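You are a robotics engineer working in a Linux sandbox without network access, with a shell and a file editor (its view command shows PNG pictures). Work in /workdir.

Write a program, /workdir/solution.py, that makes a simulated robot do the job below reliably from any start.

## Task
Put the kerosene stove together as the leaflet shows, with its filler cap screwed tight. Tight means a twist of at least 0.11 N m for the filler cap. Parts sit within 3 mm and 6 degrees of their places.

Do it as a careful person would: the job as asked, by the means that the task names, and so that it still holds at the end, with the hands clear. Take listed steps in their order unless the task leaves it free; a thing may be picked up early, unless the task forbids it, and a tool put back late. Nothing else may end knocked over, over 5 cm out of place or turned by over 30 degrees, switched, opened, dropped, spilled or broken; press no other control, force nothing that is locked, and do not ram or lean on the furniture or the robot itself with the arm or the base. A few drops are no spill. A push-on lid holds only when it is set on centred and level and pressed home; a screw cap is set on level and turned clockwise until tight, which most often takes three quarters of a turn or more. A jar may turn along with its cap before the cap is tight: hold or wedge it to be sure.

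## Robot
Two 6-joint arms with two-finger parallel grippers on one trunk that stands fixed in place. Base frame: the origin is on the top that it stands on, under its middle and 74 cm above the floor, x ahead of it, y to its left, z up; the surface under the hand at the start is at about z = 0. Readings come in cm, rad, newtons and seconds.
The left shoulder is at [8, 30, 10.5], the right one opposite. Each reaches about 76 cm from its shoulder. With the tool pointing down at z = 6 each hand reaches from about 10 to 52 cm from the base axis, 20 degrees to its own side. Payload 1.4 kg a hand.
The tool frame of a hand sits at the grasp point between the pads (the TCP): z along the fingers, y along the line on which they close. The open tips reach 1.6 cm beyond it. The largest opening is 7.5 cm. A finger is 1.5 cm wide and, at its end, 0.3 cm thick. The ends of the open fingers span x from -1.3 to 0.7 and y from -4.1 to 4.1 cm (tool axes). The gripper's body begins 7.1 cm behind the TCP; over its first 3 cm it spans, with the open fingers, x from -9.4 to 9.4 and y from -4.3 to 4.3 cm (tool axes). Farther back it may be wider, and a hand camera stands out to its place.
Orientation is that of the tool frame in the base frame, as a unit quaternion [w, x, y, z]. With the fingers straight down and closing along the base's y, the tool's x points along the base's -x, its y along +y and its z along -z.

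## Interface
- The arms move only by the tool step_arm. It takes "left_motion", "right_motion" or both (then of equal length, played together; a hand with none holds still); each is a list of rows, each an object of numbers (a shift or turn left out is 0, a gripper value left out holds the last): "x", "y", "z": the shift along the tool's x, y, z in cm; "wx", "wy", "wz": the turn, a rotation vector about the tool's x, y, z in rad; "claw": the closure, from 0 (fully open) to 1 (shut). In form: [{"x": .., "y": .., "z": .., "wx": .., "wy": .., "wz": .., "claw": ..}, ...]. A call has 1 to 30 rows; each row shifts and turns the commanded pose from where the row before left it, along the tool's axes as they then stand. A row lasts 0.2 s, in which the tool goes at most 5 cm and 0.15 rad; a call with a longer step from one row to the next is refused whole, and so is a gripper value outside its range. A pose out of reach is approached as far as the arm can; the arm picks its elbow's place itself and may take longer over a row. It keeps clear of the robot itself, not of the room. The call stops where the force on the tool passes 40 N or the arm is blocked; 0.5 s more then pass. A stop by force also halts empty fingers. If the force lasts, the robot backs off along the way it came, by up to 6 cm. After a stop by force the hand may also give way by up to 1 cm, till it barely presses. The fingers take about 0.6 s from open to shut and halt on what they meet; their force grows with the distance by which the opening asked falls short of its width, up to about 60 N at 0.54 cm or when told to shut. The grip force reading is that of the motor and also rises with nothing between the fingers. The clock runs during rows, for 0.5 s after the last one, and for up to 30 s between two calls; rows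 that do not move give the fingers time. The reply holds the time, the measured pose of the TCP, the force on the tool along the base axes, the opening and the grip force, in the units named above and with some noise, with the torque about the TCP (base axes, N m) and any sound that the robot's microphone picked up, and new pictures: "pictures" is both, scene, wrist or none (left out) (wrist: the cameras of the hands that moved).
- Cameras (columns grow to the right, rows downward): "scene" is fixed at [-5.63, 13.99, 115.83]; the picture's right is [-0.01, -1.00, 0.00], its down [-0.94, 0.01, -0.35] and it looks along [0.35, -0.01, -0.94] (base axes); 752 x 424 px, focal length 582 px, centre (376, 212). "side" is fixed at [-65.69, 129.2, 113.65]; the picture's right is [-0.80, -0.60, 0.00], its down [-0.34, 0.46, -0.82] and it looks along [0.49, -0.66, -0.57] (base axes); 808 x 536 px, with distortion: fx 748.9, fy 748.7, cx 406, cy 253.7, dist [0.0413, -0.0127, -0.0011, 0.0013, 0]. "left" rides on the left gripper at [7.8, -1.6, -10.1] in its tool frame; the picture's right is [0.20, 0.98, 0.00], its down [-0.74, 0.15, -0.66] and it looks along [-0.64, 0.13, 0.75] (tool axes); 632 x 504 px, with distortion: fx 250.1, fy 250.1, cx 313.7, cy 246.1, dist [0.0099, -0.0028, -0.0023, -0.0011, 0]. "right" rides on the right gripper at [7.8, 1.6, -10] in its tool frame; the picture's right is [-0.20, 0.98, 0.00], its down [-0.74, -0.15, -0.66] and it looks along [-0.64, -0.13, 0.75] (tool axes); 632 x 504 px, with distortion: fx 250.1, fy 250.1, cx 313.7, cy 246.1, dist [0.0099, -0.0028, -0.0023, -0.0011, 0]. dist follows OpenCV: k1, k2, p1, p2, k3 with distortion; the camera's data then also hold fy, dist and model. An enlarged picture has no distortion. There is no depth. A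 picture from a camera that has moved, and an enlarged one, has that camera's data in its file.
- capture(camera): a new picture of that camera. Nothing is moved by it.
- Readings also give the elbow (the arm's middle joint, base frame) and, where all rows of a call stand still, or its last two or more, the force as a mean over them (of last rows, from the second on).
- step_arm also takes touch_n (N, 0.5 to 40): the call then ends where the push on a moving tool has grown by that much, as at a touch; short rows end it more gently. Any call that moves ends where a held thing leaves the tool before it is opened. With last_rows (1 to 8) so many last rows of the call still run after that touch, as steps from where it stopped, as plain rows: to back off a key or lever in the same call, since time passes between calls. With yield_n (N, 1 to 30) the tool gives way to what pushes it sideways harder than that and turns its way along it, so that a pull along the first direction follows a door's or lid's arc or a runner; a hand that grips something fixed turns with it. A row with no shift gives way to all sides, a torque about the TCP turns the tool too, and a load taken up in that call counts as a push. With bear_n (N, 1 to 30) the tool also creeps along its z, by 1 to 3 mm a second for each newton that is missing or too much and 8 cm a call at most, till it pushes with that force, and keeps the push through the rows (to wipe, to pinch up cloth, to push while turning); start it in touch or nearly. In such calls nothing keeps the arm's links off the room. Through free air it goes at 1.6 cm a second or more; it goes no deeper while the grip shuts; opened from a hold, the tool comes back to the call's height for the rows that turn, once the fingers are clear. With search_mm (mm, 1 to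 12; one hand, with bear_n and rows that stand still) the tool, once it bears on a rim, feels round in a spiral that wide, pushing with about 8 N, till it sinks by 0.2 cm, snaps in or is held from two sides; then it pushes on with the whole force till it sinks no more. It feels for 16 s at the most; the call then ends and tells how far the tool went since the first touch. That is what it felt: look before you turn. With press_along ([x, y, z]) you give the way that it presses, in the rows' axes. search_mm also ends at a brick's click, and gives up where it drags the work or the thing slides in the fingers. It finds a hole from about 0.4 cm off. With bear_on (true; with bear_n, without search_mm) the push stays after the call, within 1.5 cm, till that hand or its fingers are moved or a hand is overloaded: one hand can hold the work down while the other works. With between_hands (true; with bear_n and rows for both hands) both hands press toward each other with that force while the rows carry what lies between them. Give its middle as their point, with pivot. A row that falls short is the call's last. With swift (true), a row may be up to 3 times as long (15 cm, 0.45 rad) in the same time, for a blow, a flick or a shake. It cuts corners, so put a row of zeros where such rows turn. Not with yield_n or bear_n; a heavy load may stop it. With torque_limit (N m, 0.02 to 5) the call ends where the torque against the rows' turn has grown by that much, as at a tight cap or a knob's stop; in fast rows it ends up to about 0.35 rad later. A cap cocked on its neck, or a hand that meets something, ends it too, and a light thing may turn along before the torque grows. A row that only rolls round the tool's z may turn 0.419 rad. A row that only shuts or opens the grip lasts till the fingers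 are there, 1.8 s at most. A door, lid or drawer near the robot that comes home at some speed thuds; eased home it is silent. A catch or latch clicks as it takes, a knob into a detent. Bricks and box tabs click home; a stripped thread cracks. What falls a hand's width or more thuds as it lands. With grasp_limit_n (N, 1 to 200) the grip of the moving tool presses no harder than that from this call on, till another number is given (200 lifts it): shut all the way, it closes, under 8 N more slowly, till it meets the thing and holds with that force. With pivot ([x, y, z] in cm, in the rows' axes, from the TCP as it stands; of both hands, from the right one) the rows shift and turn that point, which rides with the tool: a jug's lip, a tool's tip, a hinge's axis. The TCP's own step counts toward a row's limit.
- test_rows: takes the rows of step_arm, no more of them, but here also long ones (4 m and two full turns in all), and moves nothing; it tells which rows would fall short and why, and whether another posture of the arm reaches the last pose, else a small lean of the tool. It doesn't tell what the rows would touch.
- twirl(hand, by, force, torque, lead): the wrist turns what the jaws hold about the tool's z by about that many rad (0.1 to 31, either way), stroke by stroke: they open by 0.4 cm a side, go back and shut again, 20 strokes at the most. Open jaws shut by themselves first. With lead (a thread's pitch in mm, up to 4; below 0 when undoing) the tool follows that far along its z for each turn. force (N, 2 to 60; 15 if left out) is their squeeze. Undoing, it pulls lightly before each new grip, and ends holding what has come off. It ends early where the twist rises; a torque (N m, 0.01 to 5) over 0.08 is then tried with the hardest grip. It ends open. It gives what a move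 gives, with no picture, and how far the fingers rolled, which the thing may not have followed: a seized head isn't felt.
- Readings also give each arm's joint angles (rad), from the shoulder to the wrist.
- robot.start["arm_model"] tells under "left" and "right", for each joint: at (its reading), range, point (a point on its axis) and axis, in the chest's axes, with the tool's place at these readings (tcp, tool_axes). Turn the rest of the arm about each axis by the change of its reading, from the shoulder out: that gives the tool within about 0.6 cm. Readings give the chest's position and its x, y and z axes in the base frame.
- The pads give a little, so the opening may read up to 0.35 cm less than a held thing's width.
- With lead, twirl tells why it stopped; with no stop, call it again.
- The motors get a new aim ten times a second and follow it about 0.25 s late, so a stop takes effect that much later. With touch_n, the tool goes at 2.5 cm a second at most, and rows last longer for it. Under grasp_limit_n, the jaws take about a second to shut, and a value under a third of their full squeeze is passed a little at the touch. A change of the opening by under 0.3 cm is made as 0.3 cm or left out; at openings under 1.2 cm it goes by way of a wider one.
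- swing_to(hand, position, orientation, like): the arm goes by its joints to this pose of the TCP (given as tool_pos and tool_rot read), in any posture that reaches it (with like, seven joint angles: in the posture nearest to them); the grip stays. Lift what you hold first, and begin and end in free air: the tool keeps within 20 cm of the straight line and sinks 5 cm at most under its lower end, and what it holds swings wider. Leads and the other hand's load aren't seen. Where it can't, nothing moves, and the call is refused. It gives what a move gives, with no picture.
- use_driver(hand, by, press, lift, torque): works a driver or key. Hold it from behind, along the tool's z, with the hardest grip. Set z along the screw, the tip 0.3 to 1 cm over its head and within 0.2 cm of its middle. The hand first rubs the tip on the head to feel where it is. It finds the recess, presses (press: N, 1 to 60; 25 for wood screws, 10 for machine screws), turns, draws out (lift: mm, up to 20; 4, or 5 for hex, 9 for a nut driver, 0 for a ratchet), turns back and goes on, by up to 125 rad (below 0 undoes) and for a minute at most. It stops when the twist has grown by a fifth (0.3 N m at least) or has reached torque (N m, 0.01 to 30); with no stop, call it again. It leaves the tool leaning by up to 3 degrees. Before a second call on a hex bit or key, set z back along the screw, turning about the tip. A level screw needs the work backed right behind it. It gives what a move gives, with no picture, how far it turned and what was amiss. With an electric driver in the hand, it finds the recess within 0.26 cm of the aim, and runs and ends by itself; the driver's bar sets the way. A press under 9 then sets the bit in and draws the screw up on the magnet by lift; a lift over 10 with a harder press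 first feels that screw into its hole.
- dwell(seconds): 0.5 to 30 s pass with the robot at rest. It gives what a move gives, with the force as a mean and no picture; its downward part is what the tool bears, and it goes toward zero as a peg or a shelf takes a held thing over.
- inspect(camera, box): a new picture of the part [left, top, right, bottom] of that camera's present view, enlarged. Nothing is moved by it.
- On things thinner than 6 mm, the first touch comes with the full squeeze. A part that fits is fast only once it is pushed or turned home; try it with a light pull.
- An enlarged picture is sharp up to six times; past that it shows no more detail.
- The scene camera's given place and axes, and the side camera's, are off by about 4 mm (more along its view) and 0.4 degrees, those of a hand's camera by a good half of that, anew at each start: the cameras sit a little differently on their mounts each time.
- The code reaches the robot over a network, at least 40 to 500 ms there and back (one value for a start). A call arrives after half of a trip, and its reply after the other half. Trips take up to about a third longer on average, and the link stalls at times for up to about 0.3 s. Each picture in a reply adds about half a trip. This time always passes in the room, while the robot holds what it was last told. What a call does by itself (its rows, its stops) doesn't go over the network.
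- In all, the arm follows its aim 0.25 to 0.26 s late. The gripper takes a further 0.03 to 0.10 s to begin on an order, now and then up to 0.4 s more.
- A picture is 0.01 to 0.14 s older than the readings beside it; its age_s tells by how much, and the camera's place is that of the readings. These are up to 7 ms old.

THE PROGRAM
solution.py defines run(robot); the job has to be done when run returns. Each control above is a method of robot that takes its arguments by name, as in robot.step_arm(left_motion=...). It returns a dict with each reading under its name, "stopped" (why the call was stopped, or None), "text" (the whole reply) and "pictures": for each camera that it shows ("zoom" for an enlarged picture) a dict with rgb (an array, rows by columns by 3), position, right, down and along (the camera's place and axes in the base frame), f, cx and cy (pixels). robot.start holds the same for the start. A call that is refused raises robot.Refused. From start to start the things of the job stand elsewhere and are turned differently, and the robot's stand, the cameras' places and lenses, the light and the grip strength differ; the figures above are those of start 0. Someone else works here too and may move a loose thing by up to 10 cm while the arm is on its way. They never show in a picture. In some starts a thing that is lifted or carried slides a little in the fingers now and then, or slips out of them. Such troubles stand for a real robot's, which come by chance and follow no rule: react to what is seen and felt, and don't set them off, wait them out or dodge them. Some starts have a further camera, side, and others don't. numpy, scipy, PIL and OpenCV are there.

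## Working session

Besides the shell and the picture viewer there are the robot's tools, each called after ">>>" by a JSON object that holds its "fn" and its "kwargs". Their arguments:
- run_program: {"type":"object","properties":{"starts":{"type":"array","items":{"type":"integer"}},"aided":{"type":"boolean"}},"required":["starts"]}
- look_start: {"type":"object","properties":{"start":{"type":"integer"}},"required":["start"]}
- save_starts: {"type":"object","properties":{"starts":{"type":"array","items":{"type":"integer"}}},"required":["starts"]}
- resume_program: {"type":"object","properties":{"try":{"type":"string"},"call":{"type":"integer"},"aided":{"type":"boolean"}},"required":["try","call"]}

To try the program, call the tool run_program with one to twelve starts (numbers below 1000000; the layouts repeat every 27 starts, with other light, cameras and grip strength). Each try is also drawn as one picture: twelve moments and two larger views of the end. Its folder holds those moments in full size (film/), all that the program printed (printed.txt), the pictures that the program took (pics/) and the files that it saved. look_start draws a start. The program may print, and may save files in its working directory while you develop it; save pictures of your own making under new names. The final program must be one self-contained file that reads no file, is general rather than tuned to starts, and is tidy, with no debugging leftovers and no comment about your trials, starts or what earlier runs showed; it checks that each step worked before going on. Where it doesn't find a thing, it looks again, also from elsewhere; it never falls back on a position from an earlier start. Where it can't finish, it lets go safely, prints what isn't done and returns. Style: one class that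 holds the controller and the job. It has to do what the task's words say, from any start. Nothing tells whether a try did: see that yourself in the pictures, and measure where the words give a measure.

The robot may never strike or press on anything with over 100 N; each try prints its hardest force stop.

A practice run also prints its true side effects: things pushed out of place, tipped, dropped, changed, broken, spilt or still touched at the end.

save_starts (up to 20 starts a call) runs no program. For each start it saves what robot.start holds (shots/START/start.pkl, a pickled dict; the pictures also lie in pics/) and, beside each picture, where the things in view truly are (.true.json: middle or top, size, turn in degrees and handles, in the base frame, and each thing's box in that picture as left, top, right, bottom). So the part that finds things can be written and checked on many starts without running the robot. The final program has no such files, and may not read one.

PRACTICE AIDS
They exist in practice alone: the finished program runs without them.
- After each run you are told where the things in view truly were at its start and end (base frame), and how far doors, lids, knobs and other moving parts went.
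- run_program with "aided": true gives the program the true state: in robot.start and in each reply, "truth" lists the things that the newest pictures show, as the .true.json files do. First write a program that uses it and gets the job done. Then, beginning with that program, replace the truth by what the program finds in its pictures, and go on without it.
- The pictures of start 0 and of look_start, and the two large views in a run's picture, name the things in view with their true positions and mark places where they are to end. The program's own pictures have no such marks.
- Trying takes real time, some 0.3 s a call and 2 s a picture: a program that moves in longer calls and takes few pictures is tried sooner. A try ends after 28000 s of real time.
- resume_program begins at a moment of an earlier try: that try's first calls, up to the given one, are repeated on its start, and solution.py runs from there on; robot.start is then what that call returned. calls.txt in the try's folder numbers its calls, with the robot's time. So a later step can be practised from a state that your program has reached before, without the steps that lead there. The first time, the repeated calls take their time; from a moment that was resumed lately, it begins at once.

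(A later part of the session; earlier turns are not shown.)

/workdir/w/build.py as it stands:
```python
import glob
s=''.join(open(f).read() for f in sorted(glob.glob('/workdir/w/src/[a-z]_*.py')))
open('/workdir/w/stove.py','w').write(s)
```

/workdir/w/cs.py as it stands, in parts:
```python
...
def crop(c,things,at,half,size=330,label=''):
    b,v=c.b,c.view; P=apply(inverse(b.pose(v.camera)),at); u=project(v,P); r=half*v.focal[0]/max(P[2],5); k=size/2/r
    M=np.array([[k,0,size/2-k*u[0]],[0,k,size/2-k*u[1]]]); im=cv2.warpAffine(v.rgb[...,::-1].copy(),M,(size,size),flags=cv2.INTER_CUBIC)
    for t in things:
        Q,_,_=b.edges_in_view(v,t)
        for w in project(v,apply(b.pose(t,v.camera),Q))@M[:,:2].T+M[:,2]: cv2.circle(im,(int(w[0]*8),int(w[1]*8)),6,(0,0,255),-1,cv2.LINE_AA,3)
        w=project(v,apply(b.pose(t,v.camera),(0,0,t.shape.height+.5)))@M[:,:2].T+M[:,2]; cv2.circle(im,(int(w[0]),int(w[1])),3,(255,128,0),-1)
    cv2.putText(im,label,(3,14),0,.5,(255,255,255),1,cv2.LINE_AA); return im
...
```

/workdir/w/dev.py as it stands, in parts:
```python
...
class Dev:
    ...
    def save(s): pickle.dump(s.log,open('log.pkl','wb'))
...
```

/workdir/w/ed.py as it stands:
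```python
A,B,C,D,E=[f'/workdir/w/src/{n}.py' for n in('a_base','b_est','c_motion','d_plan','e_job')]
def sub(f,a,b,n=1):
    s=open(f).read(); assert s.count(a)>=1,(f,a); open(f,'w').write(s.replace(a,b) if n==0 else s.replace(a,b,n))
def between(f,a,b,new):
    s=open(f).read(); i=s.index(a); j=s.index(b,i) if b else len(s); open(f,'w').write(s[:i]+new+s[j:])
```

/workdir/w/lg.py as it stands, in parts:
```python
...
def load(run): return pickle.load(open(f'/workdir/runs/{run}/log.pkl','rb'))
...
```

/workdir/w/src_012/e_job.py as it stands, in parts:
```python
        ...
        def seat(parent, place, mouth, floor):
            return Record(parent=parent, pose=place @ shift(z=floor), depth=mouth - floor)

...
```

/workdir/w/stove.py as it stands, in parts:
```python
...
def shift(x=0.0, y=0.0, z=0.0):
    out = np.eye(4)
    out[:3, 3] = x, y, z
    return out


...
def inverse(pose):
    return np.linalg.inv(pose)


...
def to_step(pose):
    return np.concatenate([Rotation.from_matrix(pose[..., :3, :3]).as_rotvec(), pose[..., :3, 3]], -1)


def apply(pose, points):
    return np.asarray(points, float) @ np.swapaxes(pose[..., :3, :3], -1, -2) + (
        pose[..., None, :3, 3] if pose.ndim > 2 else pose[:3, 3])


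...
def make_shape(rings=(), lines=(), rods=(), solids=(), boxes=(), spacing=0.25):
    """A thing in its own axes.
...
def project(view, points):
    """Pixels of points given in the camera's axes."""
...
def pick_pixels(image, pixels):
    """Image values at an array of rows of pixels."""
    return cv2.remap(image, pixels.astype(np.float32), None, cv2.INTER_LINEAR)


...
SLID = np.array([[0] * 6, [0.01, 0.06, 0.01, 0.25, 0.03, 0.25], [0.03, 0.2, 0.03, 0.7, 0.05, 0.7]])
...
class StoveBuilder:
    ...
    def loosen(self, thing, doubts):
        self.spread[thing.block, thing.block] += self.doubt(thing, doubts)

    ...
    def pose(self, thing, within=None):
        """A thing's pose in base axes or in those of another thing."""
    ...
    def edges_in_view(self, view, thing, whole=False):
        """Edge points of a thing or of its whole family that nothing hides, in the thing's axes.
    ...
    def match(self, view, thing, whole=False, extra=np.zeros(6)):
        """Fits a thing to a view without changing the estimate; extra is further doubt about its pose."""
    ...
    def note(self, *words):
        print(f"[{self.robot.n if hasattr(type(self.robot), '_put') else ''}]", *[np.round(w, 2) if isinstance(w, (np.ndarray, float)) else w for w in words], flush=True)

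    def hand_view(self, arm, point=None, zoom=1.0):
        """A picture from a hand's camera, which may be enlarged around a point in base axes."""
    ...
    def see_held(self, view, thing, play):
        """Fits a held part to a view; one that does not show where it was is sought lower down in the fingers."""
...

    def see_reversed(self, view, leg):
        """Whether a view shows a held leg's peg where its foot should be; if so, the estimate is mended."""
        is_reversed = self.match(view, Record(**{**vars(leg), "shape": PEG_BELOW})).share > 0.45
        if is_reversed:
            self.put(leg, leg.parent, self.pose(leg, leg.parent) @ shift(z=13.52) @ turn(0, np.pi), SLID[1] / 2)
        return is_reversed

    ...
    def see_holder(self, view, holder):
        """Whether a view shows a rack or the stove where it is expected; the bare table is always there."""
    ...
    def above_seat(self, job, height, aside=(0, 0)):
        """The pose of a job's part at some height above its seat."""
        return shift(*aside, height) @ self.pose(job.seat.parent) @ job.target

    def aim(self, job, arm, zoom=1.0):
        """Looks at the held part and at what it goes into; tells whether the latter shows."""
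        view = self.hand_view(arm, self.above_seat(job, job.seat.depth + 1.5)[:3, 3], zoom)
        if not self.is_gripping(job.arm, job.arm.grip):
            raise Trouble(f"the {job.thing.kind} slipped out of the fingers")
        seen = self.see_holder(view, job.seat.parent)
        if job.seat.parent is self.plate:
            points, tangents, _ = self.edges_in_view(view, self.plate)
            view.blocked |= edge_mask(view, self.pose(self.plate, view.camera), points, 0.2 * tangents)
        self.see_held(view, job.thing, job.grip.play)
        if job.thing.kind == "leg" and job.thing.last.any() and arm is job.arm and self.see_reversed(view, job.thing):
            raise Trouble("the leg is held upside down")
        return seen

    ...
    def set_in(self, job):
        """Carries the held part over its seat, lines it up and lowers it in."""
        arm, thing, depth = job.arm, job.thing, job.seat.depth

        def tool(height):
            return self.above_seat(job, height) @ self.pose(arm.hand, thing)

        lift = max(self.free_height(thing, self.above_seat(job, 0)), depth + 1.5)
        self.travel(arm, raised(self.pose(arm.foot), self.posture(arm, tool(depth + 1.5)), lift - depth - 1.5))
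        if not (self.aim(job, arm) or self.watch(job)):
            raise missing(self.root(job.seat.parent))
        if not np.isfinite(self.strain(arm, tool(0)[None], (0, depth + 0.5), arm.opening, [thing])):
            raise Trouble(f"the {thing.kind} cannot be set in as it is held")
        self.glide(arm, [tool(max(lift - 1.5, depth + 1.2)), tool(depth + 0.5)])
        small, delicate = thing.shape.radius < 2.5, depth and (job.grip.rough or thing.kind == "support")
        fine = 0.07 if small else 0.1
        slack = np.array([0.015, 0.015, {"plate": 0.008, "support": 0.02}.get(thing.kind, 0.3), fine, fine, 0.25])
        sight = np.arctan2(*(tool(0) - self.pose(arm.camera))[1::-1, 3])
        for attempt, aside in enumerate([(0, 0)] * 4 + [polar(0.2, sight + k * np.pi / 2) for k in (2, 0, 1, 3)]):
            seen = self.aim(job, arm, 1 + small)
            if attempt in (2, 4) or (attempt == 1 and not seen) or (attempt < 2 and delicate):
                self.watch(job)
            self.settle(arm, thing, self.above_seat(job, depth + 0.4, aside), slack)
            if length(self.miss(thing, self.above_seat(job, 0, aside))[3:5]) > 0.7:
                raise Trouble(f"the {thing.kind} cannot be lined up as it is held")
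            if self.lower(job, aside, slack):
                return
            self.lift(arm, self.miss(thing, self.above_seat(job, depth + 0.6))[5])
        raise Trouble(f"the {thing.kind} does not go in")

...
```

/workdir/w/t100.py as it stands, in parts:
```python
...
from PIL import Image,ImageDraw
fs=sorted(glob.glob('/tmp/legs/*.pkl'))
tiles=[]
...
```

View /tmp/m.png

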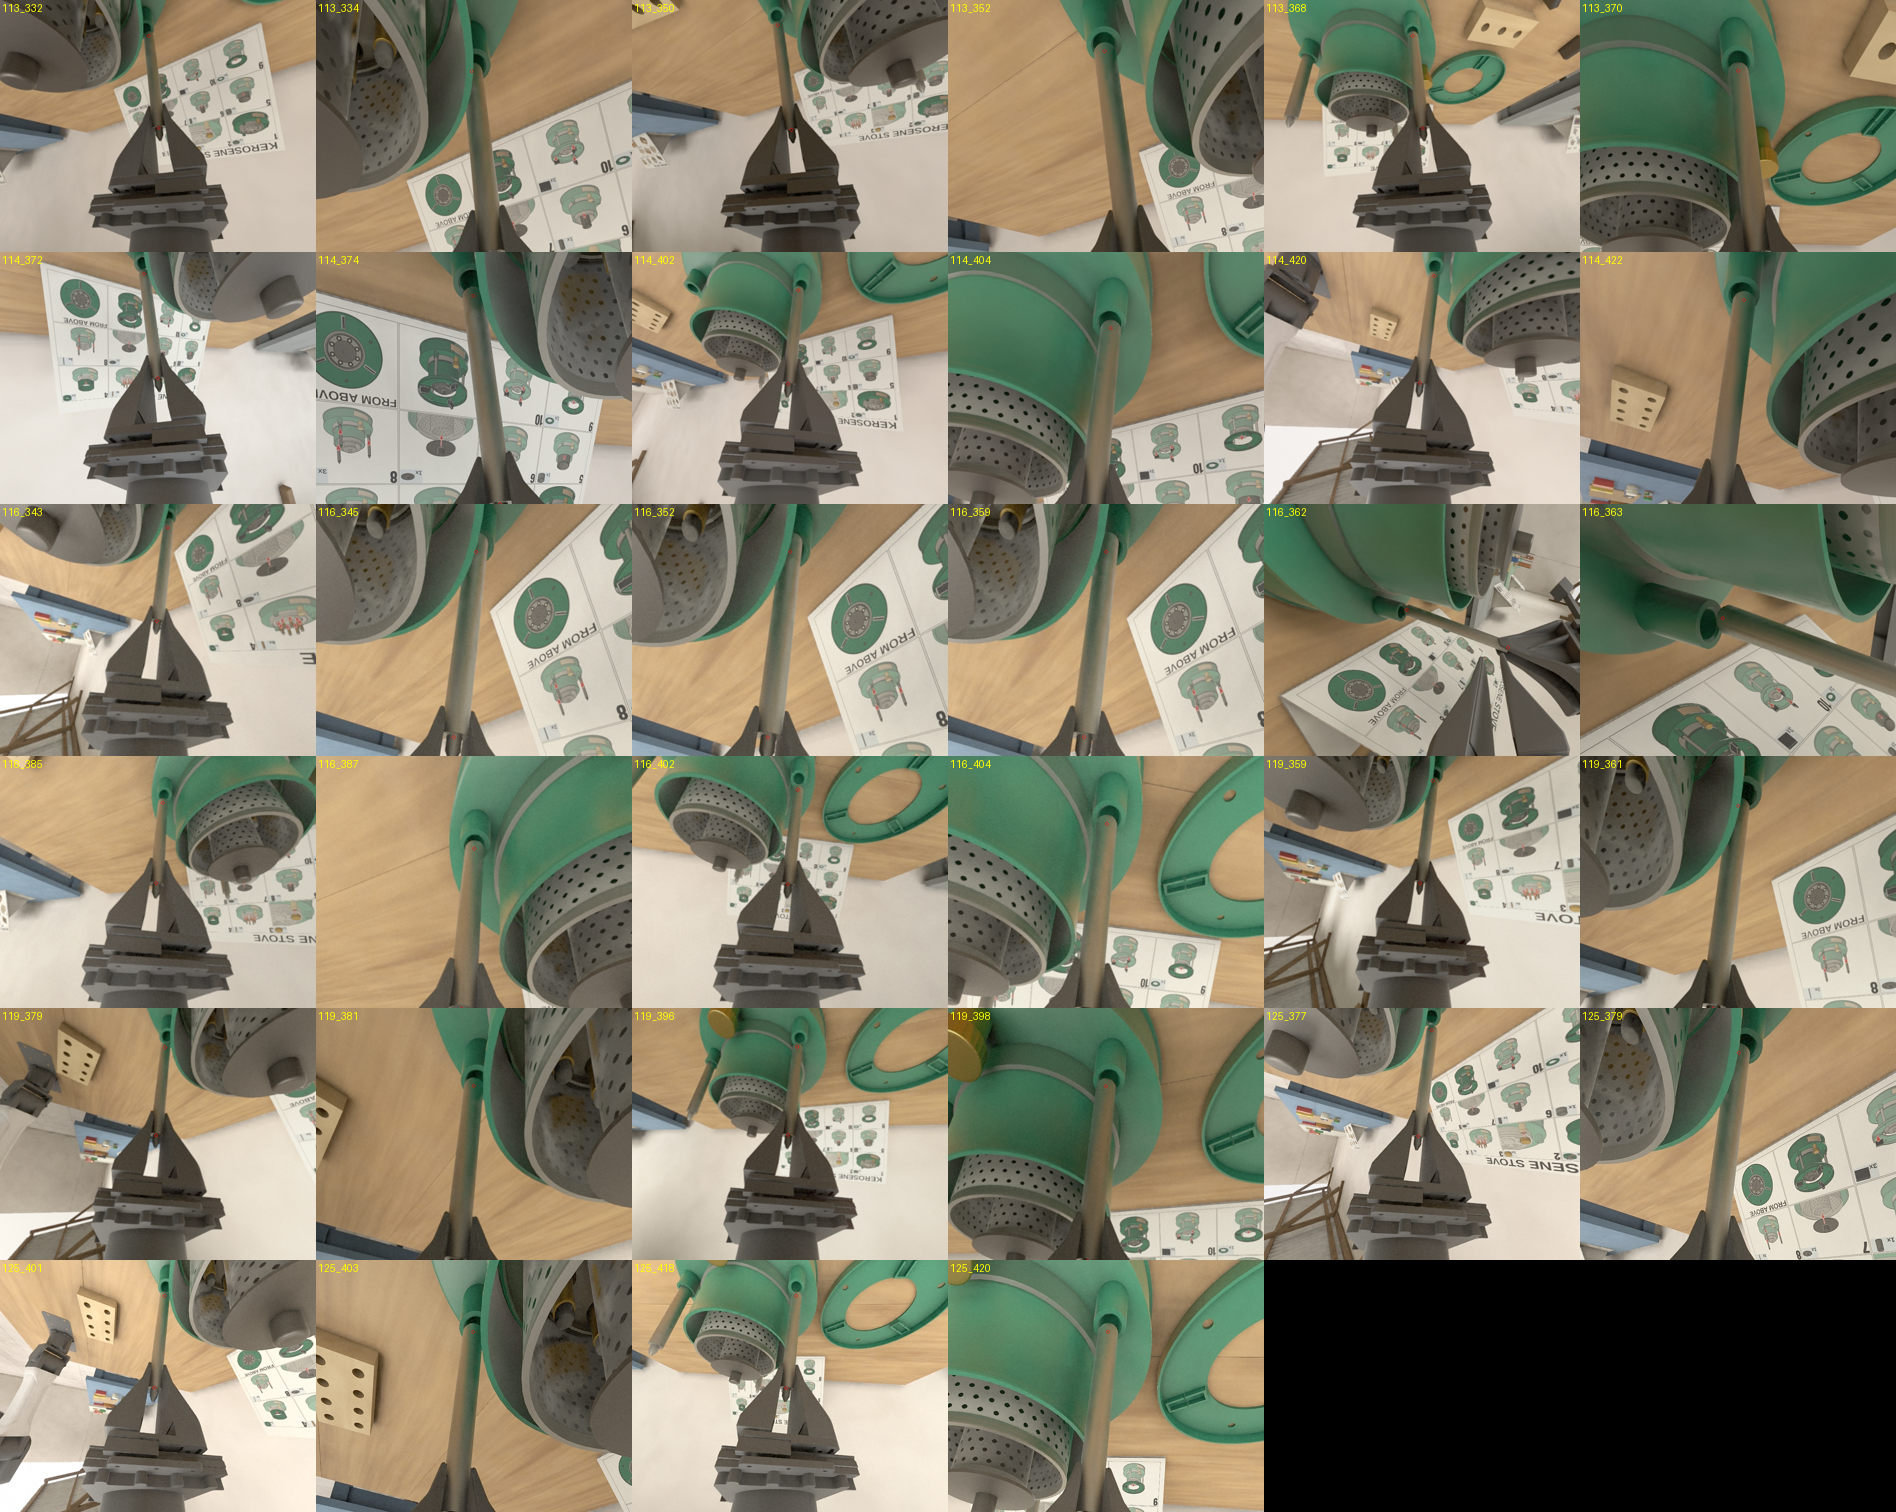

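```bash
cd /workdir/w; sed -n '/^def outline/,/^def /p' src/a_base.py;  sed -n '/^def finger_mask/,/^def /p' src/a_base.py; sed -n '/^def silhouette/,/^def /p' src/a_base.py; sed -n '/^def nearest_edges/,/^def /p' src/a_base.py; cat > t101.py <<'E'
import sys,pickle,glob,io,contextlib
from stove import *
from PIL import Image,ImageDraw
np.set_printoptions(suppress=True,linewidth=200,precision=2)
fs=sorted(glob.glob('/tmp/legs/*.pkl'))
PEG=make_shape(rings=[(0,0,0.7,13.45)],rods=[(0,0,0.4,13.55,14.0),(0,0,0.33,14.15,14.2),(0,0,0.26,14.33,14.38),(0,0,0.19,14.5,14.55)],solids=[(0,0,0,0.15,13.45,14.7)],spacing=0.02)
tiles=[]
for f,pic in [(f,None) for f in fs]+[('/tmp/legs/035_start125_377.pkl',f'../runs/034_start125/d{n}.png') for n in(342,344,347)]:
    b,view,leg,play=pickle.load(open(f,'rb'))
    if view.dist is None or view.camera.parent is not leg.parent or view.focal[0]>300: continue
    if pic: view.rgb=np.array(Image.open(pic))
    with contextlib.redirect_stdout(io.StringIO()): b.see_held(view,leg,play)
    base=leg.base; leg.shape=PEG; sh=[]
    offs=np.arange(1.5,-3.1,-0.3)
    for o in offs:
        leg.base=base@shift(z=o); sh.append(b.match(view,leg).share)
    print(f[-11:-4],' '.join(f'{int(100*x):3d}' for x in sh),round(offs[np.argmax(sh)],1))
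    im=(255*(view.rgb/255)**0.6).astype(np.uint8); im[view.blocked>0,2]=160
    leg.base=base@shift(z=offs[np.argmax(sh)])
    pts=b.edges_in_view(view,leg)[0]; px=project(view,apply(b.pose(leg,view.camera),pts))
    a=Image.fromarray(im).crop((275,195,355,295)).resize((320,400),Image.BICUBIC); d=ImageDraw.Draw(a)
    for x,y in (px-(275,195)+.5)*4: d.point((x,y),fill=(255,0,0))
    d.text((2,2),f[-11:-4],fill=(255,255,0)); tiles.append(a)
print('       ',' '.join(f'{int(round(10*x)):3d}' for x in offs))
m=Image.new('RGB',(320*6,400*3))
for i,t in enumerate(tiles): m.paste(t,(320*(i%6),400*(i//6)))
m.save('/tmp/m.png')
E
python3 t101.py
```

```text
def outline(shape, eye):
    """Points and directions of a shape's edges for an eye given in the shape's axes."""
    points, tangents = [shape.points], [shape.tangents]
    for x, y, radius, z0, z1 in shape.rods:
        toward = eye[:2] - (x, y)
        for side in (-1, 1) if length(toward) > radius else ():
            dx, dy = polar(radius, np.arctan2(toward[1], toward[0]) + side * np.arccos(radius / length(toward)))
            on_line, along = sample_line((x + dx, y + dy, z0), (x + dx, y + dy, z1), 2 * shape.spacing)
            points.append(on_line)
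            tangents.append(along)
    return np.vstack(points), np.vstack(tangents)


def hidden_by(shape, points, eye, skin=0.03):
def finger_mask(view, tool, opening):
    """The pixels that the gripper covers; the tool's pose is given in camera axes."""
    bodies = [[(x, y, z) for x in (-9.7, 1.3) for y in (-10, 10) for z in (-5.7, -7.5)]]
    tip, middle, heel = (1.7, -0.8, 0.35), (-1.2, -3.2, 0.8), (-6, -7.5, 2.9)
    for side, levels in product((-1, 1), ((tip, middle), (middle, heel))):
        bodies.append([(x, side * (opening / 2 + y), z) for z, back, thick in levels for x in (back, 0.85)
                       for y in (0, thick)])
    return silhouette(view, [apply(tool, body) for body in bodies])


def in_picture(view, pixels, border=4):
def silhouette(view, bodies):
    """The pixels that convex bodies cover; their corners are given in camera axes."""
    mask = np.zeros(view.rgb.shape[:2], np.uint8)
    for body in bodies:
        if (body[:, 2] > 0.1 * length(body)).all():
            cv2.fillConvexPoly(mask, cv2.convexHull(project(view, body).round().astype(np.int32)), 1)
    return cv2.dilate(mask, np.ones((5, 5), np.uint8)) > 0


def edge_mask(view, pose, points, strokes):
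def nearest_edges(grads, pixels, normals, reach):
    """Offset along each normal to the best edge within reach, and that edge's weight."""
    offsets = np.arange(-np.ceil(2 * reach) - 1, np.ceil(2 * reach) + 2) / 2
    line = pixels[:, None] + offsets[:, None] * normals[:, None]
    aside = np.c_[normals[:, 1], -normals[:, 0]][:, None]
    gx, gy = (sum(pick_pixels(grad, line + k * aside) for k in (-1.2, 0, 1.2)) / 3 for grad in grads)
    across = np.sqrt(channel_mean((gx * normals[:, None, :1] + gy * normals[:, None, 1:]) ** 2))
    whole = np.sqrt(channel_mean(gx * gx + gy * gy))
    middle = across[:, 1:-1]
    peak = (middle >= across[:, :-2]) & (middle > across[:, 2:]) & (middle > 0.012) & (middle > 0.85 * whole[:, 1:-1])
    merit = peak * np.sqrt(middle) * np.exp(-(offsets[1:-1] / reach) ** 2)
    best, rows = merit.argmax(1) + 1, np.arange(len(pixels))
    before, at, after = (across[rows, best + k] for k in (-1, 0, 1))
    found = merit.max(1) > 0
    offset = offsets[best] + 0.25 * (before - after) / np.minimum(before - 2 * at + after, -1e-9)
    return np.where(found, offset, 0), found * np.minimum(at / 0.04, 1)


def search_step(field, pixels, normals, moves, spread):
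113_332   0   0   0  11   3  21  43  31  19   6  16  17  15  10  10   2 -0.3
113_350   7   0   0   0   0  55   9  17   7   7  16  26  16  30  17   3 -0.0
113_368   0   0   0   0  15  50  32  38  21  16  22  28  20  31  30  19 -0.0
114_372   0   0   7  15   0  50  21  20  17   8  16  20  24  18  15  14 -0.0
114_402   0   0   0  16  15  57  23  11  10   4  11  13  19  12  17  12 -0.0
114_420  17   0   0   0   0  41  11  10  10   8   7  20  17  21  28  28 -0.0
116_343  33   0   0   0  12  54   7  29  22   5   5  17  27  19  17  23 -0.0
116_385   0   0   0   0  25   0  28  21  11  18   7  17  33  21  16  23 -2.1
116_402   0   0   0   0   5  40  27  10  10   4  22  21  26  20  27  25 -0.0
119_359   0   0   0   0   0  38  36  18  17   0  12  11  17  10  19  17 -0.0
119_379   0   0   0   0  10  42  21  19  19   0  21  18  30  18  19  21 -0.0
119_396   0   0   0   0  42  14   9   9   8   6  30  24  18  14  16  16 0.3
125_377   0   0   3   6   9  50  32  29  14   6   7  21  40  39  21  10 -0.0
125_401  14   0   7  14  23  22  20  18  18  12  23  28  12  21  11   7 -1.8
125_418  30   7   0   4   2  52  31  14  14   6  11  24  19  26  35  34 -0.0
125_377   0   0   0   0   0   0   0   0  14   0   2  13  64  55  38  17 -2.1
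125_377   0   0   0   0   0   0   0   0   3   0   2  15  62  53  47  21 -2.1
125_377   0   0   0   0   0   0   0   0  14   0   2  11  58  61  45  22 -2.4
         15  12   9   6   3   0  -3  -6  -9 -12 -15 -18 -21 -24 -27 -30
```

View /tmp/m.png

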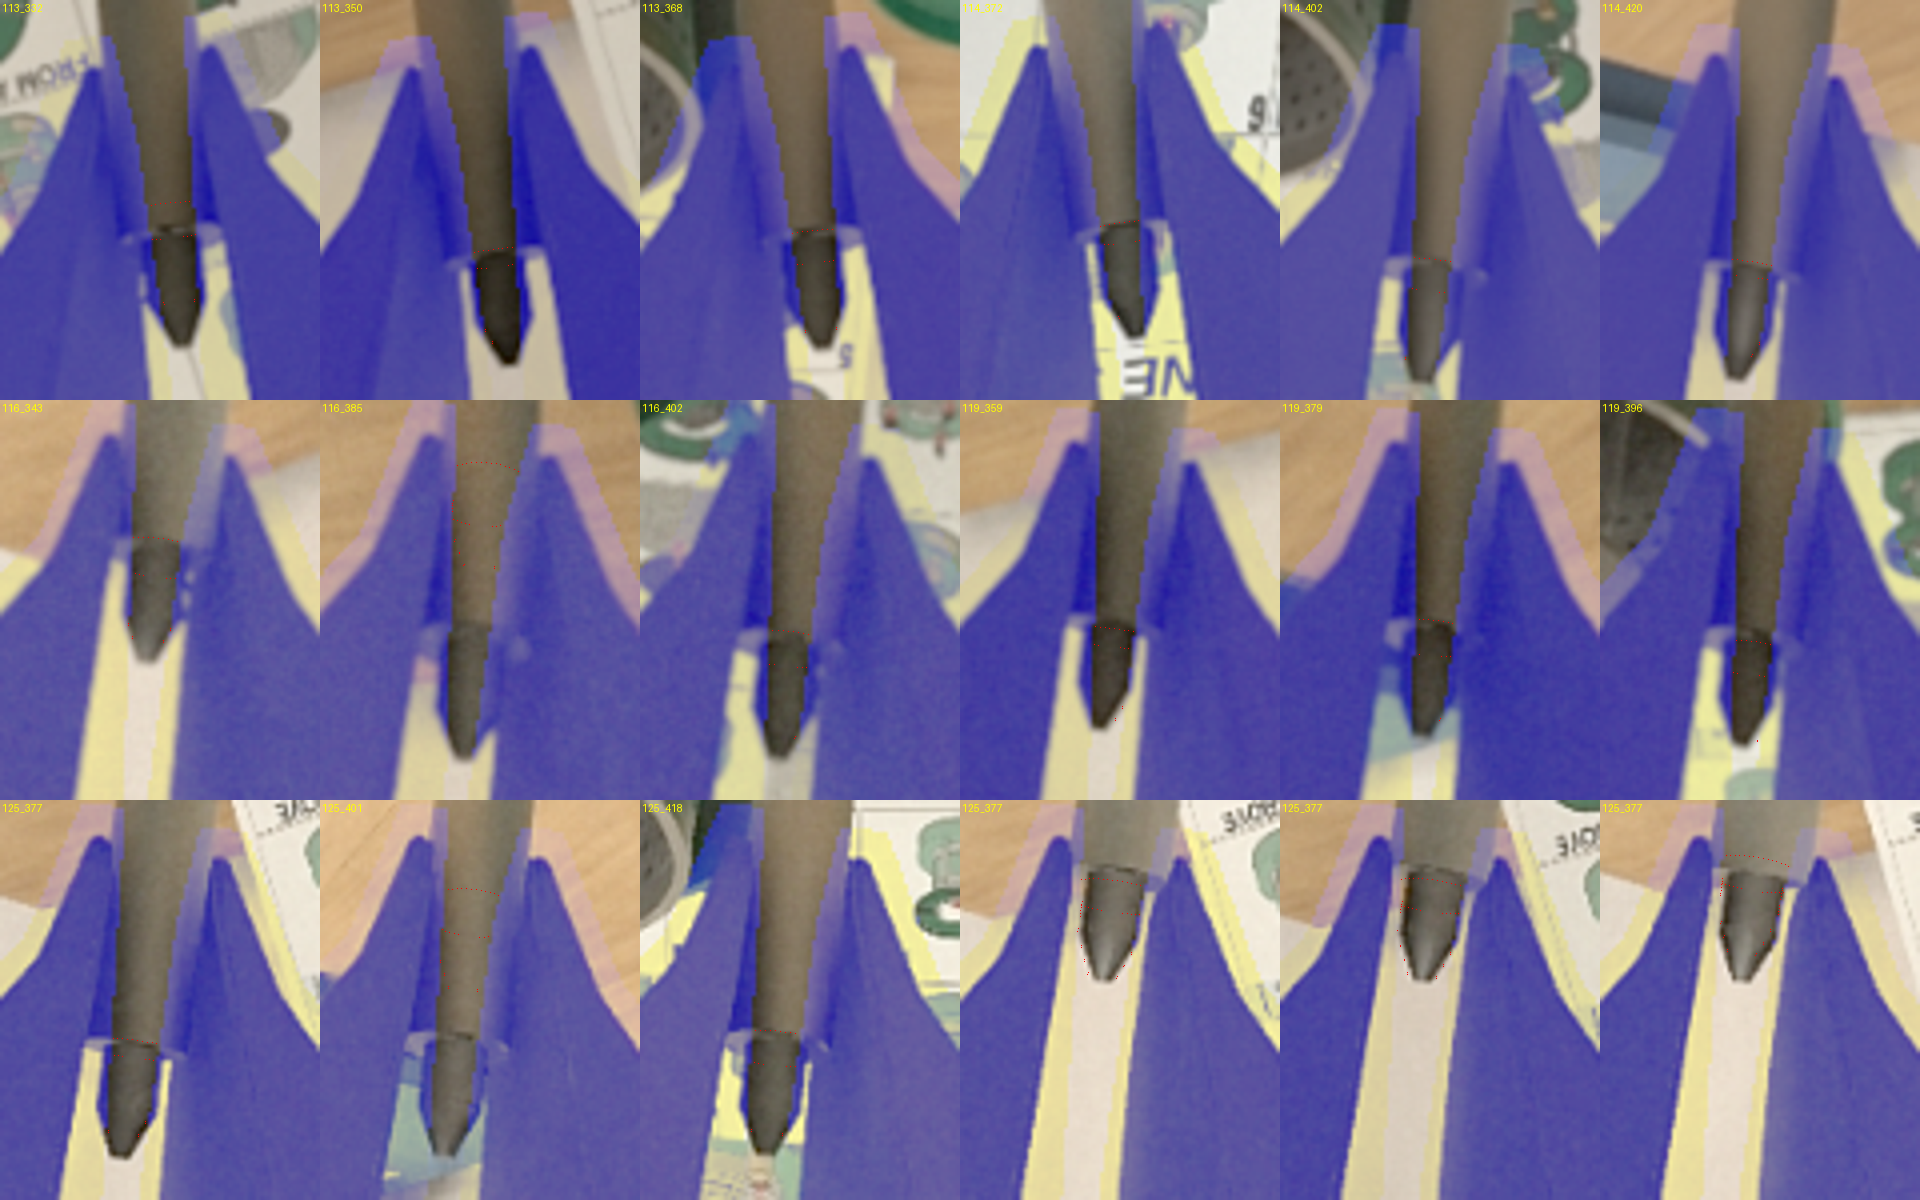

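```bash
cd /workdir/w; cat > t101.py <<'E'
import sys,pickle,glob,io,contextlib
from stove import *
from PIL import Image,ImageDraw
np.set_printoptions(suppress=True,linewidth=200,precision=2)
fs=sorted(glob.glob('/tmp/legs/*.pkl'))
shapes={'taper':make_shape(rods=[(0,0,0.4-0.36*(z-14),z,z+0.02) for z in np.linspace(14.0,14.65,8)],solids=[(0,0,0,0.1,13.45,14.7)],spacing=0.02),
'taper+tip':make_shape(rings=[(0,0,0.13,14.72)],rods=[(0,0,0.4-0.36*(z-14),z,z+0.02) for z in np.linspace(14.0,14.65,8)],solids=[(0,0,0,0.1,13.45,14.7)],spacing=0.2),
'old':make_shape(rods=[(0,0,0.4,13.55,14.0),(0,0,0.33,14.15,14.2),(0,0,0.26,14.33,14.38),(0,0,0.19,14.5,14.55)],solids=[(0,0,0,0.15,13.45,14.7)],spacing=0.02)}
out={k:[] for k in shapes}
for f,pic in [(f,None) for f in fs]+[('/tmp/legs/035_start125_377.pkl',f'../runs/034_start125/d{n}.png') for n in(342,344,347)]:
    b,view,leg,play=pickle.load(open(f,'rb'))
    if view.dist is None or view.camera.parent is not leg.parent or view.focal[0]>300: continue
    if pic: view.rgb=np.array(Image.open(pic))
    with contextlib.redirect_stdout(io.StringIO()): b.see_held(view,leg,play)
    base=leg.base; view.blocked[:]=0
    offs=np.arange(1.5,-3.1,-0.3)
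    for k,s in shapes.items():
        leg.shape=s; sh=[]
        for o in offs:
            leg.base=base@shift(z=o); sh.append(b.match(view,leg,extra=np.array([0,0,0,.1,.02,.1])).share)
        out[k].append(' '.join([f[-11:-4]]+[f'{int(100*x):3d}' for x in sh]+[str(round(offs[np.argmax(sh)],1))]))
for k in out:
    print(k); print('       ',' '.join(f'{int(round(10*x)):3d}' for x in offs)); print('\n'.join(out[k]))
E
python3 t101.py
```

```text
taper
         15  12   9   6   3   0  -3  -6  -9 -12 -15 -18 -21 -24 -27 -30
113_332  37  34  43  25  46  87  51  49  49  34  46  50  34  43  30  15 -0.0
113_350   0   0   0   0  25  62  37  39  35  43  31  56  43  55  18  11 -0.0
113_368  24  53  37  21  18  75  38  56  43  43  37  43  37  31  43  28 -0.0
114_372   4  21  36  30  37  71  43  55  37  34  37  37  43  43  30  30 -0.0
114_402  12  18  28  25  25  49  50  37  43  36  31  31  37  43  43  34 -0.3
114_420   0   0   0   0  37  65  43  37  31  18  31  37  37  37  31  46 -0.0
116_343   6   6  12  12  25  62  51  49  34  18   3  41  42  51  19  19 -0.0
116_385  18  15  12  37  49  72  59  37  37  43  46  56  37  59  50  33 -0.0
116_402  37  18  32  25  62  87  41  62  31  30  50  43  43  40  38  49 -0.0
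119_359   0   0   0   0  37  87  37  46  37  35  56  53  52  28  30  33 -0.0
119_379  12  16  12  12  34  61  34  52  50  31  40  43  59  56  14  60 -0.0
119_396  12  37  36  18  31  37  42  36  22  55  34  50  43  43  37  54 -1.2
125_377   3   0   0   1  31  56  56  50  40  18  31  25  50  68  31  35 -2.4
125_401  25  31   6  18  87  81  62  34  43  37  31  43  43  43  62  46 0.3
125_418  15  21  25  45  42  59  49  50  37  34  37  50  50  37  37  42 -0.0
125_377   0   0   3   3   0   0   0   0   0   0   0  12  43  62  65  53 -2.7
125_377   0   0   0   0   0   0   0   0   3   0  11  12  56  68  62  59 -2.4
125_377   0   0   0   0   0   0   0   0   0   0   0   0  65  68  59  50 -2.4
taper+tip
         15  12   9   6   3   0  -3  -6  -9 -12 -15 -18 -21 -24 -27 -30
113_332  35  25  29  18  81  72  75  35  25  40  39  35  25  29  20  10 0.3
113_350   0   0  58  85  87  89  87  27  43  54  50  43  30  38  12  11 -0.0
113_368  35  41  31  28  47  66  27  39  26  27  37  41  29  20  29  15 -0.0
114_372  61  61  61  75  85  87  44  32  37  39  52  39  29  31  35  20 -0.0
114_402  50  52  43  43  60  64  64  25  29  27  33  22  25  29  29  22 -0.3
114_420   0   0   0  81  83  89  91  25  31  37  41  33  25  25  20  29 -0.3
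116_343   4   4   8  35  62  66  34  37  27  33  35  38  31  34  16  18 -0.0
116_385  12   8   8  30  56  49  43  26  39  37  47  39  33  33  37  29 0.3
116_402  43  48  46  42  64  70  72  43  25  50  45  27  31  27  26  30 -0.3
119_359   0   0   0  72  79  81  89  30  27  56  64  43  27  24  21  32 -0.3
119_379   8  10   8  17  50  62  64  39  39  43  33  56  12  39  19  40 -0.3
119_396  31  27  28  56  68  75  70  29  45  52  41  25  29  29  28  41 -0.0
125_377   2   0  70  91  91  93  93  35  37  43  41  33  37  47  20  27 -0.0
125_401  38  38  45  75  91  83  77  24  31  35  33  29  35  31  41  14 0.3
125_418  41  52  54  66  87  83  81  41  25  35  31  33  33  31  29  28 0.3
125_377   0   0   2   2   0   0   0   0   0   0  56  68  79  83  83  37 -2.4
125_377   0   0   0   0   0   0   0   0   2   0  56  66  79  81  81  43 -2.4
125_377   0   0   0   0   0   0   0   0   0   0  60  68  81  79  79  32 -2.1
old
         15  12   9   6   3   0  -3  -6  -9 -12 -15 -18 -21 -24 -27 -30
113_332  38  41  44  52  64  70  67  38  41  35  41  73  61  53  11   4 -1.8
113_350  32  32  38  20  73  70  32  31  37  38  44  50  33  37   5   5 0.3
113_368  41  69  48  35  55  82  64  50  50  38  38  38  44  46  46  27 -0.0
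114_372  50  34  49  29  64  73  55  50  41  32  41  44  37  37  32  16 -0.0
114_402  32  44  61  44  23  44  32  32  47  32  38  38  32  38  37  47 0.9
114_420  32  32  38  20  55  47  47  41  38  32  32  44  52  52  46  58 -3.0
116_343  32  32  32  44  52  67  73  14  11  32  23  27  37  16   6  10 -0.3
116_385  32  32  11  35  75  66  61  20  58  50  41  47  70  76  52  13 -2.4
116_402  41  32  40  52  61  76  51  29  52  29  41  55  55  72  63  35 -0.0
119_359  32  32  32  47  29  88  38  32  49  32  35  41  14  54  47  40 -0.0
119_379  32  34  32  29  39  17  57  44  32  50  47  32  48  30  44  35 -0.3
119_396  32  38  48  61  70  50  34  37  37  52  55  38  50  14  37  40 0.3
125_377  32  32  44  23  76  70  55  46  52  32  35  38  49  52  36  21 0.3
125_401  44  40  38  58  94  70  57  38  32  14  38  35  50  44  39  14 0.3
125_418  34  38  34  63  70  73  49  32  23  50  58  44  52  70  69  65 -0.0
125_377  32  32  32  32  32  32  32  32  32  32  41  29  94  67  66  24 -2.1
125_377  32  32  32  32  32  32  32  32  32  32  41  29  88  67  64  23 -2.1
125_377   0   0   0   0   0   0   0   0  32  32  47  35  94  70  54  11 -2.1
```

```bash
cd /workdir/w; sed -n '/^def pick_pixels/,/^def /p;/^def gradients/,/^def /p;/^def edge_field/,/^def /p' src/a_base.py; cat > t102.py <<'E'
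import sys,pickle,glob,io,contextlib
from stove import *
from PIL import Image,ImageDraw
fs=sorted(glob.glob('/tmp/legs/*.pkl'))
for f,pic in [(f,None) for f in fs]+[('/tmp/legs/035_start125_377.pkl',f'../runs/034_start125/d{n}.png') for n in(342,344,347)]:
    b,view,leg,play=pickle.load(open(f,'rb'))
    if view.dist is None or view.camera.parent is not leg.parent or view.focal[0]>300: continue
    if pic: view.rgb=np.array(Image.open(pic))
    with contextlib.redirect_stdout(io.StringIO()): b.see_held(view,leg,play)
    slides=np.arange(-2.2,3.01,0.1)
    probes=np.array([[(0,0,14.72-s+k) for k in(-0.5,-0.35,-0.2,0.1,0.2,0.3)] for s in slides])
    c=np.log(pick_pixels(view.rgb.astype(np.float32),project(view,apply(b.pose(leg,view.camera),probes)))+8)
    st=(c[:,3:].mean(1)-c[:,:3].max(1)).mean(-1)
    print(f[-11:-4],' '.join(f'{int(10*x):2d}' for x in st[::2]),round(slides[st.argmax()],1),round(st.max(),2))
E
python3 t102.py
```

```text
def pick_pixels(image, pixels):
    """Image values at an array of rows of pixels."""
    return cv2.remap(image, pixels.astype(np.float32), None, cv2.INTER_LINEAR)


def channel_mean(image):
def gradients(rgb):
    """Colour gradients along columns and rows, relative to the brightness nearby."""
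    image = cv2.GaussianBlur(rgb.astype(np.float32), (0, 0), 0.9)
    level = cv2.blur(channel_mean(image), (31, 31))[..., None] + 25
    return cv2.Sobel(image, -1, 1, 0, scale=1 / 8) / level, cv2.Sobel(image, -1, 0, 1, scale=1 / 8) / level


def edge_field(gx, gy, faint=0.03):
def edge_field(gx, gy, faint=0.03):
    """Direction of the edges as a doubled angle, of length one at a clear edge."""
    xx, xy, yy = channel_mean(gx * gx), channel_mean(gx * gy), channel_mean(gy * gy)
    return np.dstack([xx - yy, 2 * xy]) / (xx + yy + faint ** 2)[..., None]


def doubled(normals):
113_332  0  0  0  0  0  0  0  0  0  0 17 15  3  0  0  0  0 -3 -3 -4 -2  0  0  0  0  0  0 -0.2 1.7
113_350  0  0  0  0  0  0  0  0  0  0 21 15  0 -2  0  0 -4 -4 -6 -3  0  0  0  0 -1 -1 -1 -0.2 2.14
113_368  0  0  0 -3 -1  1  0 -2 -5 -2 14 15  5  0  0  0  1 -3 -4 -5 -2  0  0  0  0  0  0 -0.1 1.65
114_372  0  0  0  0  0  0  0  0 -2  0 14 12  1 -1  0  0 -2 -2 -3 -2  0  0  0  0  0  0  0 -0.2 1.48
114_402  0  0  0  0  0  7  9 -3 -6 -6  6  8  1  0  0  0  0 -1 -2 -2 -1  0  0  0  0  0  0 -1.0 0.97
114_420  0  0  0  0  0  0  0  0  0  0 11  6 -3 -2  0  1  0 -1 -2 -1  0  0  0  0  0  0  0 -0.2 1.12
116_343  0  0  0  0  0  0  0  0  0  0  9  9  5  2  0  0  0 -2 -3 -3 -1 -1  0  0  0  0  0 -0.1 0.98
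116_385  0  0  0  0  0  0  0  0  0 11 12  3 -1  0  0  0  0 -2 -2 -2 -1  0  0  0  0  0  0 -0.3 1.36
116_402  0  0  0 -3 -1  0 -1  0  0  0 13 12  2 -1  0  0  0 -2 -4 -4 -1 -1  0  0  0  0 -1 -0.1 1.41
119_359  0  0  0  0  0  0  0  0  0  0  2 17 10 -1  0  0  0 -2 -3 -4 -2  0  0  0 -1 -1 -1 -0.1 1.83
119_379  0  0  0  0  0  0  0  0  1  3 15 13  3  0  0  0  1 -3 -5 -5 -2  0  0  0  0  0  0 -0.2 1.52
119_396  0  0 -1 -1  0  4  0 -3 -4  3 17  9  0  0  0  0 -2 -3 -4 -2  0  0  0  0 -1 -1 -1 -0.2 1.8
125_377  0  0  0  0  0  0  0  0  0  0 14 10  0 -1 -1  0 -1 -1 -1 -1 -1  0  0  0  0  0  0 -0.2 1.41
125_401  0  0  1  2  1  0  0  2  2  0  3  3  1  0  0  0 -1  0 -1 -2  0  0  0  0  0  0  0 -0.1 0.49
125_418  0  0  0  0  2  4  3  0 -3 -2 10  9  1 -1  0  0  0 -2 -3 -3 -1  0  0  0  0  0  0 -0.1 1.1
125_377  0  0  0  0  0  0  0  0  0  0  0  0  0  0  0  0  0  0  0  0  0  2  6  4  1  2  1 2.2 0.6
125_377  0  0  0  0  0  0  0  0  0  0  0  0  0  0  0  0  0  0  0  0  0  2  6  3  2  3  1 2.2 0.69
125_377  0  0  0  0  0  0  0  0  0  0  0  0  0  0  0  0  0  0  0  0  0  3  7  3  0  2  2 2.1 0.73
```

```bash
cd /workdir/w; python3 - <<'E'
from ed import *
sub(B,'''    def see_reversed(self''','''    def see_slide(self, arm):
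        """A held leg's sides look the same however far it has slid, so its peg's dark tip is sought along its axis."""
        view, leg, slides = self.hand_view(arm), arm.held, np.arange(-0.5, 3, 0.1)
        heights = leg.shape.height - slides[:, None] + (-0.55, -0.4, -0.25, 0.05, 0.15, 0.25)
        pixels = project(view, apply(self.pose(leg, view.camera), heights[..., None] * (0, 0, 1)))
        light = np.log(pick_pixels(view.rgb, pixels) + 8.0).mean(-1)
        steps = light[:, 3:].mean(1) - light[:, :3].max(1)
        tip = (np.minimum(steps, 0.6) + 0.03 * slides).argmax()
        self.note("  SLIDE", slides[tip], steps[tip])
        if steps[tip] > 0.4 and slides[tip] > 0.5:
            leg.base = leg.base @ shift(z=-slides[tip])
            self.loosen(leg, SLID[1])

    def see_reversed(self''')
sub(E,'''        seen = self.see_holder(view, job.seat.parent)
        if job.seat.parent is self.plate:''','''        if job.thing.kind == "leg" and arm is job.arm and not job.grip.rough:
            self.see_slide(arm)
        seen = self.see_holder(view, job.seat.parent)
        if job.seat.parent is self.plate:''')
sub(E,'''self.above_seat(job, 0)), depth + 1.5)
''','''self.above_seat(job, 0)), depth + 1.5) + 1.5 * (thing.kind == "leg")
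''')
E
python3 build.py; cat > t103.py <<'E'
import sys,pickle,glob,io,contextlib
from stove import *
from PIL import Image,ImageDraw
np.set_printoptions(suppress=True,linewidth=200,precision=2)
fs=sorted(glob.glob('/tmp/legs/*.pkl'))
for f,pic in [(f,None) for f in fs]+[('/tmp/legs/035_start125_377.pkl',f'../runs/034_start125/d{n}.png') for n in(342,344,347)]:
    res=[]
    for up in (0,0.8,1.5,2.2) if not pic else (0,):
        b,view,leg,play=pickle.load(open(f,'rb'))
        if view.dist is None or view.camera.parent is not leg.parent or view.focal[0]>300: break
        if pic: view.rgb=np.array(Image.open(pic))
        b.hand_view=lambda arm:view
        P=b.pose(leg); leg.base=leg.base@shift(z=up)
        o=io.StringIO()
        with contextlib.redirect_stdout(o): b.see_slide(leg.parent.arm); b.see_held(view,leg,play)
        res.append(o.getvalue().split('\n')[0][10:]+' '+str(to_step(inverse(P)@b.pose(leg))[3:]))
    if res: print(f[-11:-4],*res,sep=' |')
E
python3 t103.py; sed -n '/^def raised/,/^def /p' src/a_base.py
```

```text
113_332 | 0.1 0.68 [-0.06  0.   -0.02] | 0.9 0.68 [ 0.34 -0.17 -0.03] | 1.6 0.68 [ 0.34 -0.17 -0.03] | 2.3 0.68 [ 0.34 -0.17 -0.03]
113_350 | -0.0 0.73 [ 0.1  -0.07  0.02] | 0.8 0.73 [-0.96  0.62  0.01] | 1.5 0.73 [-0.96  0.62  0.01] | 2.2 0.73 [-0.96  0.62  0.01]
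113_368 | 0.1 1.12 [-0.14  0.09 -0.07] | 0.9 1.12 [-0.61  0.45 -0.12] | 1.6 1.12 [-0.61  0.45 -0.12] | 2.3 1.12 [-0.61  0.45 -0.12]
114_372 | -0.0 1.09 [ 0.13 -0.01 -0.04] | 0.8 1.09 [ 0.2  -0.02 -0.12] | 1.5 1.09 [ 0.2  -0.02 -0.12] | 2.2 1.09 [ 0.2  -0.02 -0.12]
114_402 | -0.1 0.92 [-0.    0.03  0.02] | 0.7 0.92 [0.01 0.06 0.07] | 1.4 0.92 [0.01 0.06 0.07] | 2.1 0.92 [0.01 0.06 0.07]
114_420 | -0.1 0.86 [ 0.01 -0.02 -0.  ] | 0.7 0.86 [ 0.01 -0.03 -0.02] | 1.4 0.86 [ 0.01 -0.03 -0.02] | 2.1 0.86 [ 0.01 -0.03 -0.02]
116_343 | 0.1 0.6 [ 0.22 -0.45  0.01] | 0.9 0.6 [ 0.35 -0.78 -0.03] | 1.6 0.6 [ 0.35 -0.78 -0.03] | 2.3 0.6 [ 0.35 -0.78 -0.03]
116_385 | -0.1 0.76 [ 0.01 -0.01 -0.04] | 0.7 0.76 [ 0.03 -0.04 -0.1 ] | 1.4 0.76 [ 0.03 -0.04 -0.1 ] | 2.1 0.76 [ 0.03 -0.04 -0.1 ]
116_402 | -0.0 0.87 [-0.01  0.05 -0.  ] | 0.8 0.87 [ 0.07  0.03 -0.13] | 1.5 0.87 [ 0.07  0.03 -0.13] | 2.2 0.87 [ 0.07  0.03 -0.13]
119_359 | 0.2 0.89 [-0.1  -0.04 -0.05] | 1.0 0.89 [ 0.48  0.07 -0.22] | 1.7 0.89 [ 0.48  0.07 -0.22] | 2.4 0.89 [ 0.48  0.07 -0.22]
119_379 | -0.0 0.9 [ 0.16 -0.02  0.01] | 0.8 0.9 [ 0.29 -0.04 -0.08] | 1.5 0.9 [ 0.29 -0.04 -0.08] | 2.2 0.9 [ 0.29 -0.04 -0.08]
119_396 | -0.1 1.05 [ 0.05 -0.18  0.02] | 0.7 1.05 [-0.37  1.14  0.03] | 1.4 1.05 [-0.37  1.14  0.03] | 2.1 1.05 [-0.37  1.14  0.03]
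125_377 | -0.0 0.86 [ 0.02 -0.07 -0.05] | 0.8 0.86 [ 0.03 -0.12 -0.13] | 1.5 0.86 [ 0.03 -0.12 -0.13] | 2.2 0.86 [ 0.03 -0.12 -0.13]
125_401 | -0.1 0.46 [ 0.12 -0.06 -0.04] | 0.7 0.46 [-0.81  0.83 -0.08] | 1.4 0.46 [-0.81  0.83 -0.08] | 2.1 0.46 [-0.81  0.83 -0.08]
125_418 | -0.1 1.06 [-0.01 -0.03  0.01] | 0.7 1.06 [-0.01 -0.02  0.03] | 1.4 1.06 [-0.01 -0.02  0.03] | 2.1 1.06 [-0.01 -0.02  0.03]
125_377 | 2.2 0.62 [ 0.03  0.83 -2.33]
125_377 | 2.2 0.66 [ 0.08  1.09 -2.29]
125_377 | 2.2 0.72 [ 0.21  1.53 -2.23]
def raised(stand, joints, height):
    """A posture with the hand so much higher, and as little turned as the joints allow."""
    above = solve_joints(stand, shift(z=height) @ tool_pose(stand, joints))
    if np.isnan(above).any() or wrist_reach(above) < 6:
        above = joints - (0, height / 45, 0, 0, 0, 0)
    return np.clip(above, np.minimum(JOINT_LOW + 0.08, joints), np.maximum(JOINT_HIGH - 0.08, joints))


def densely(postures, step):
```

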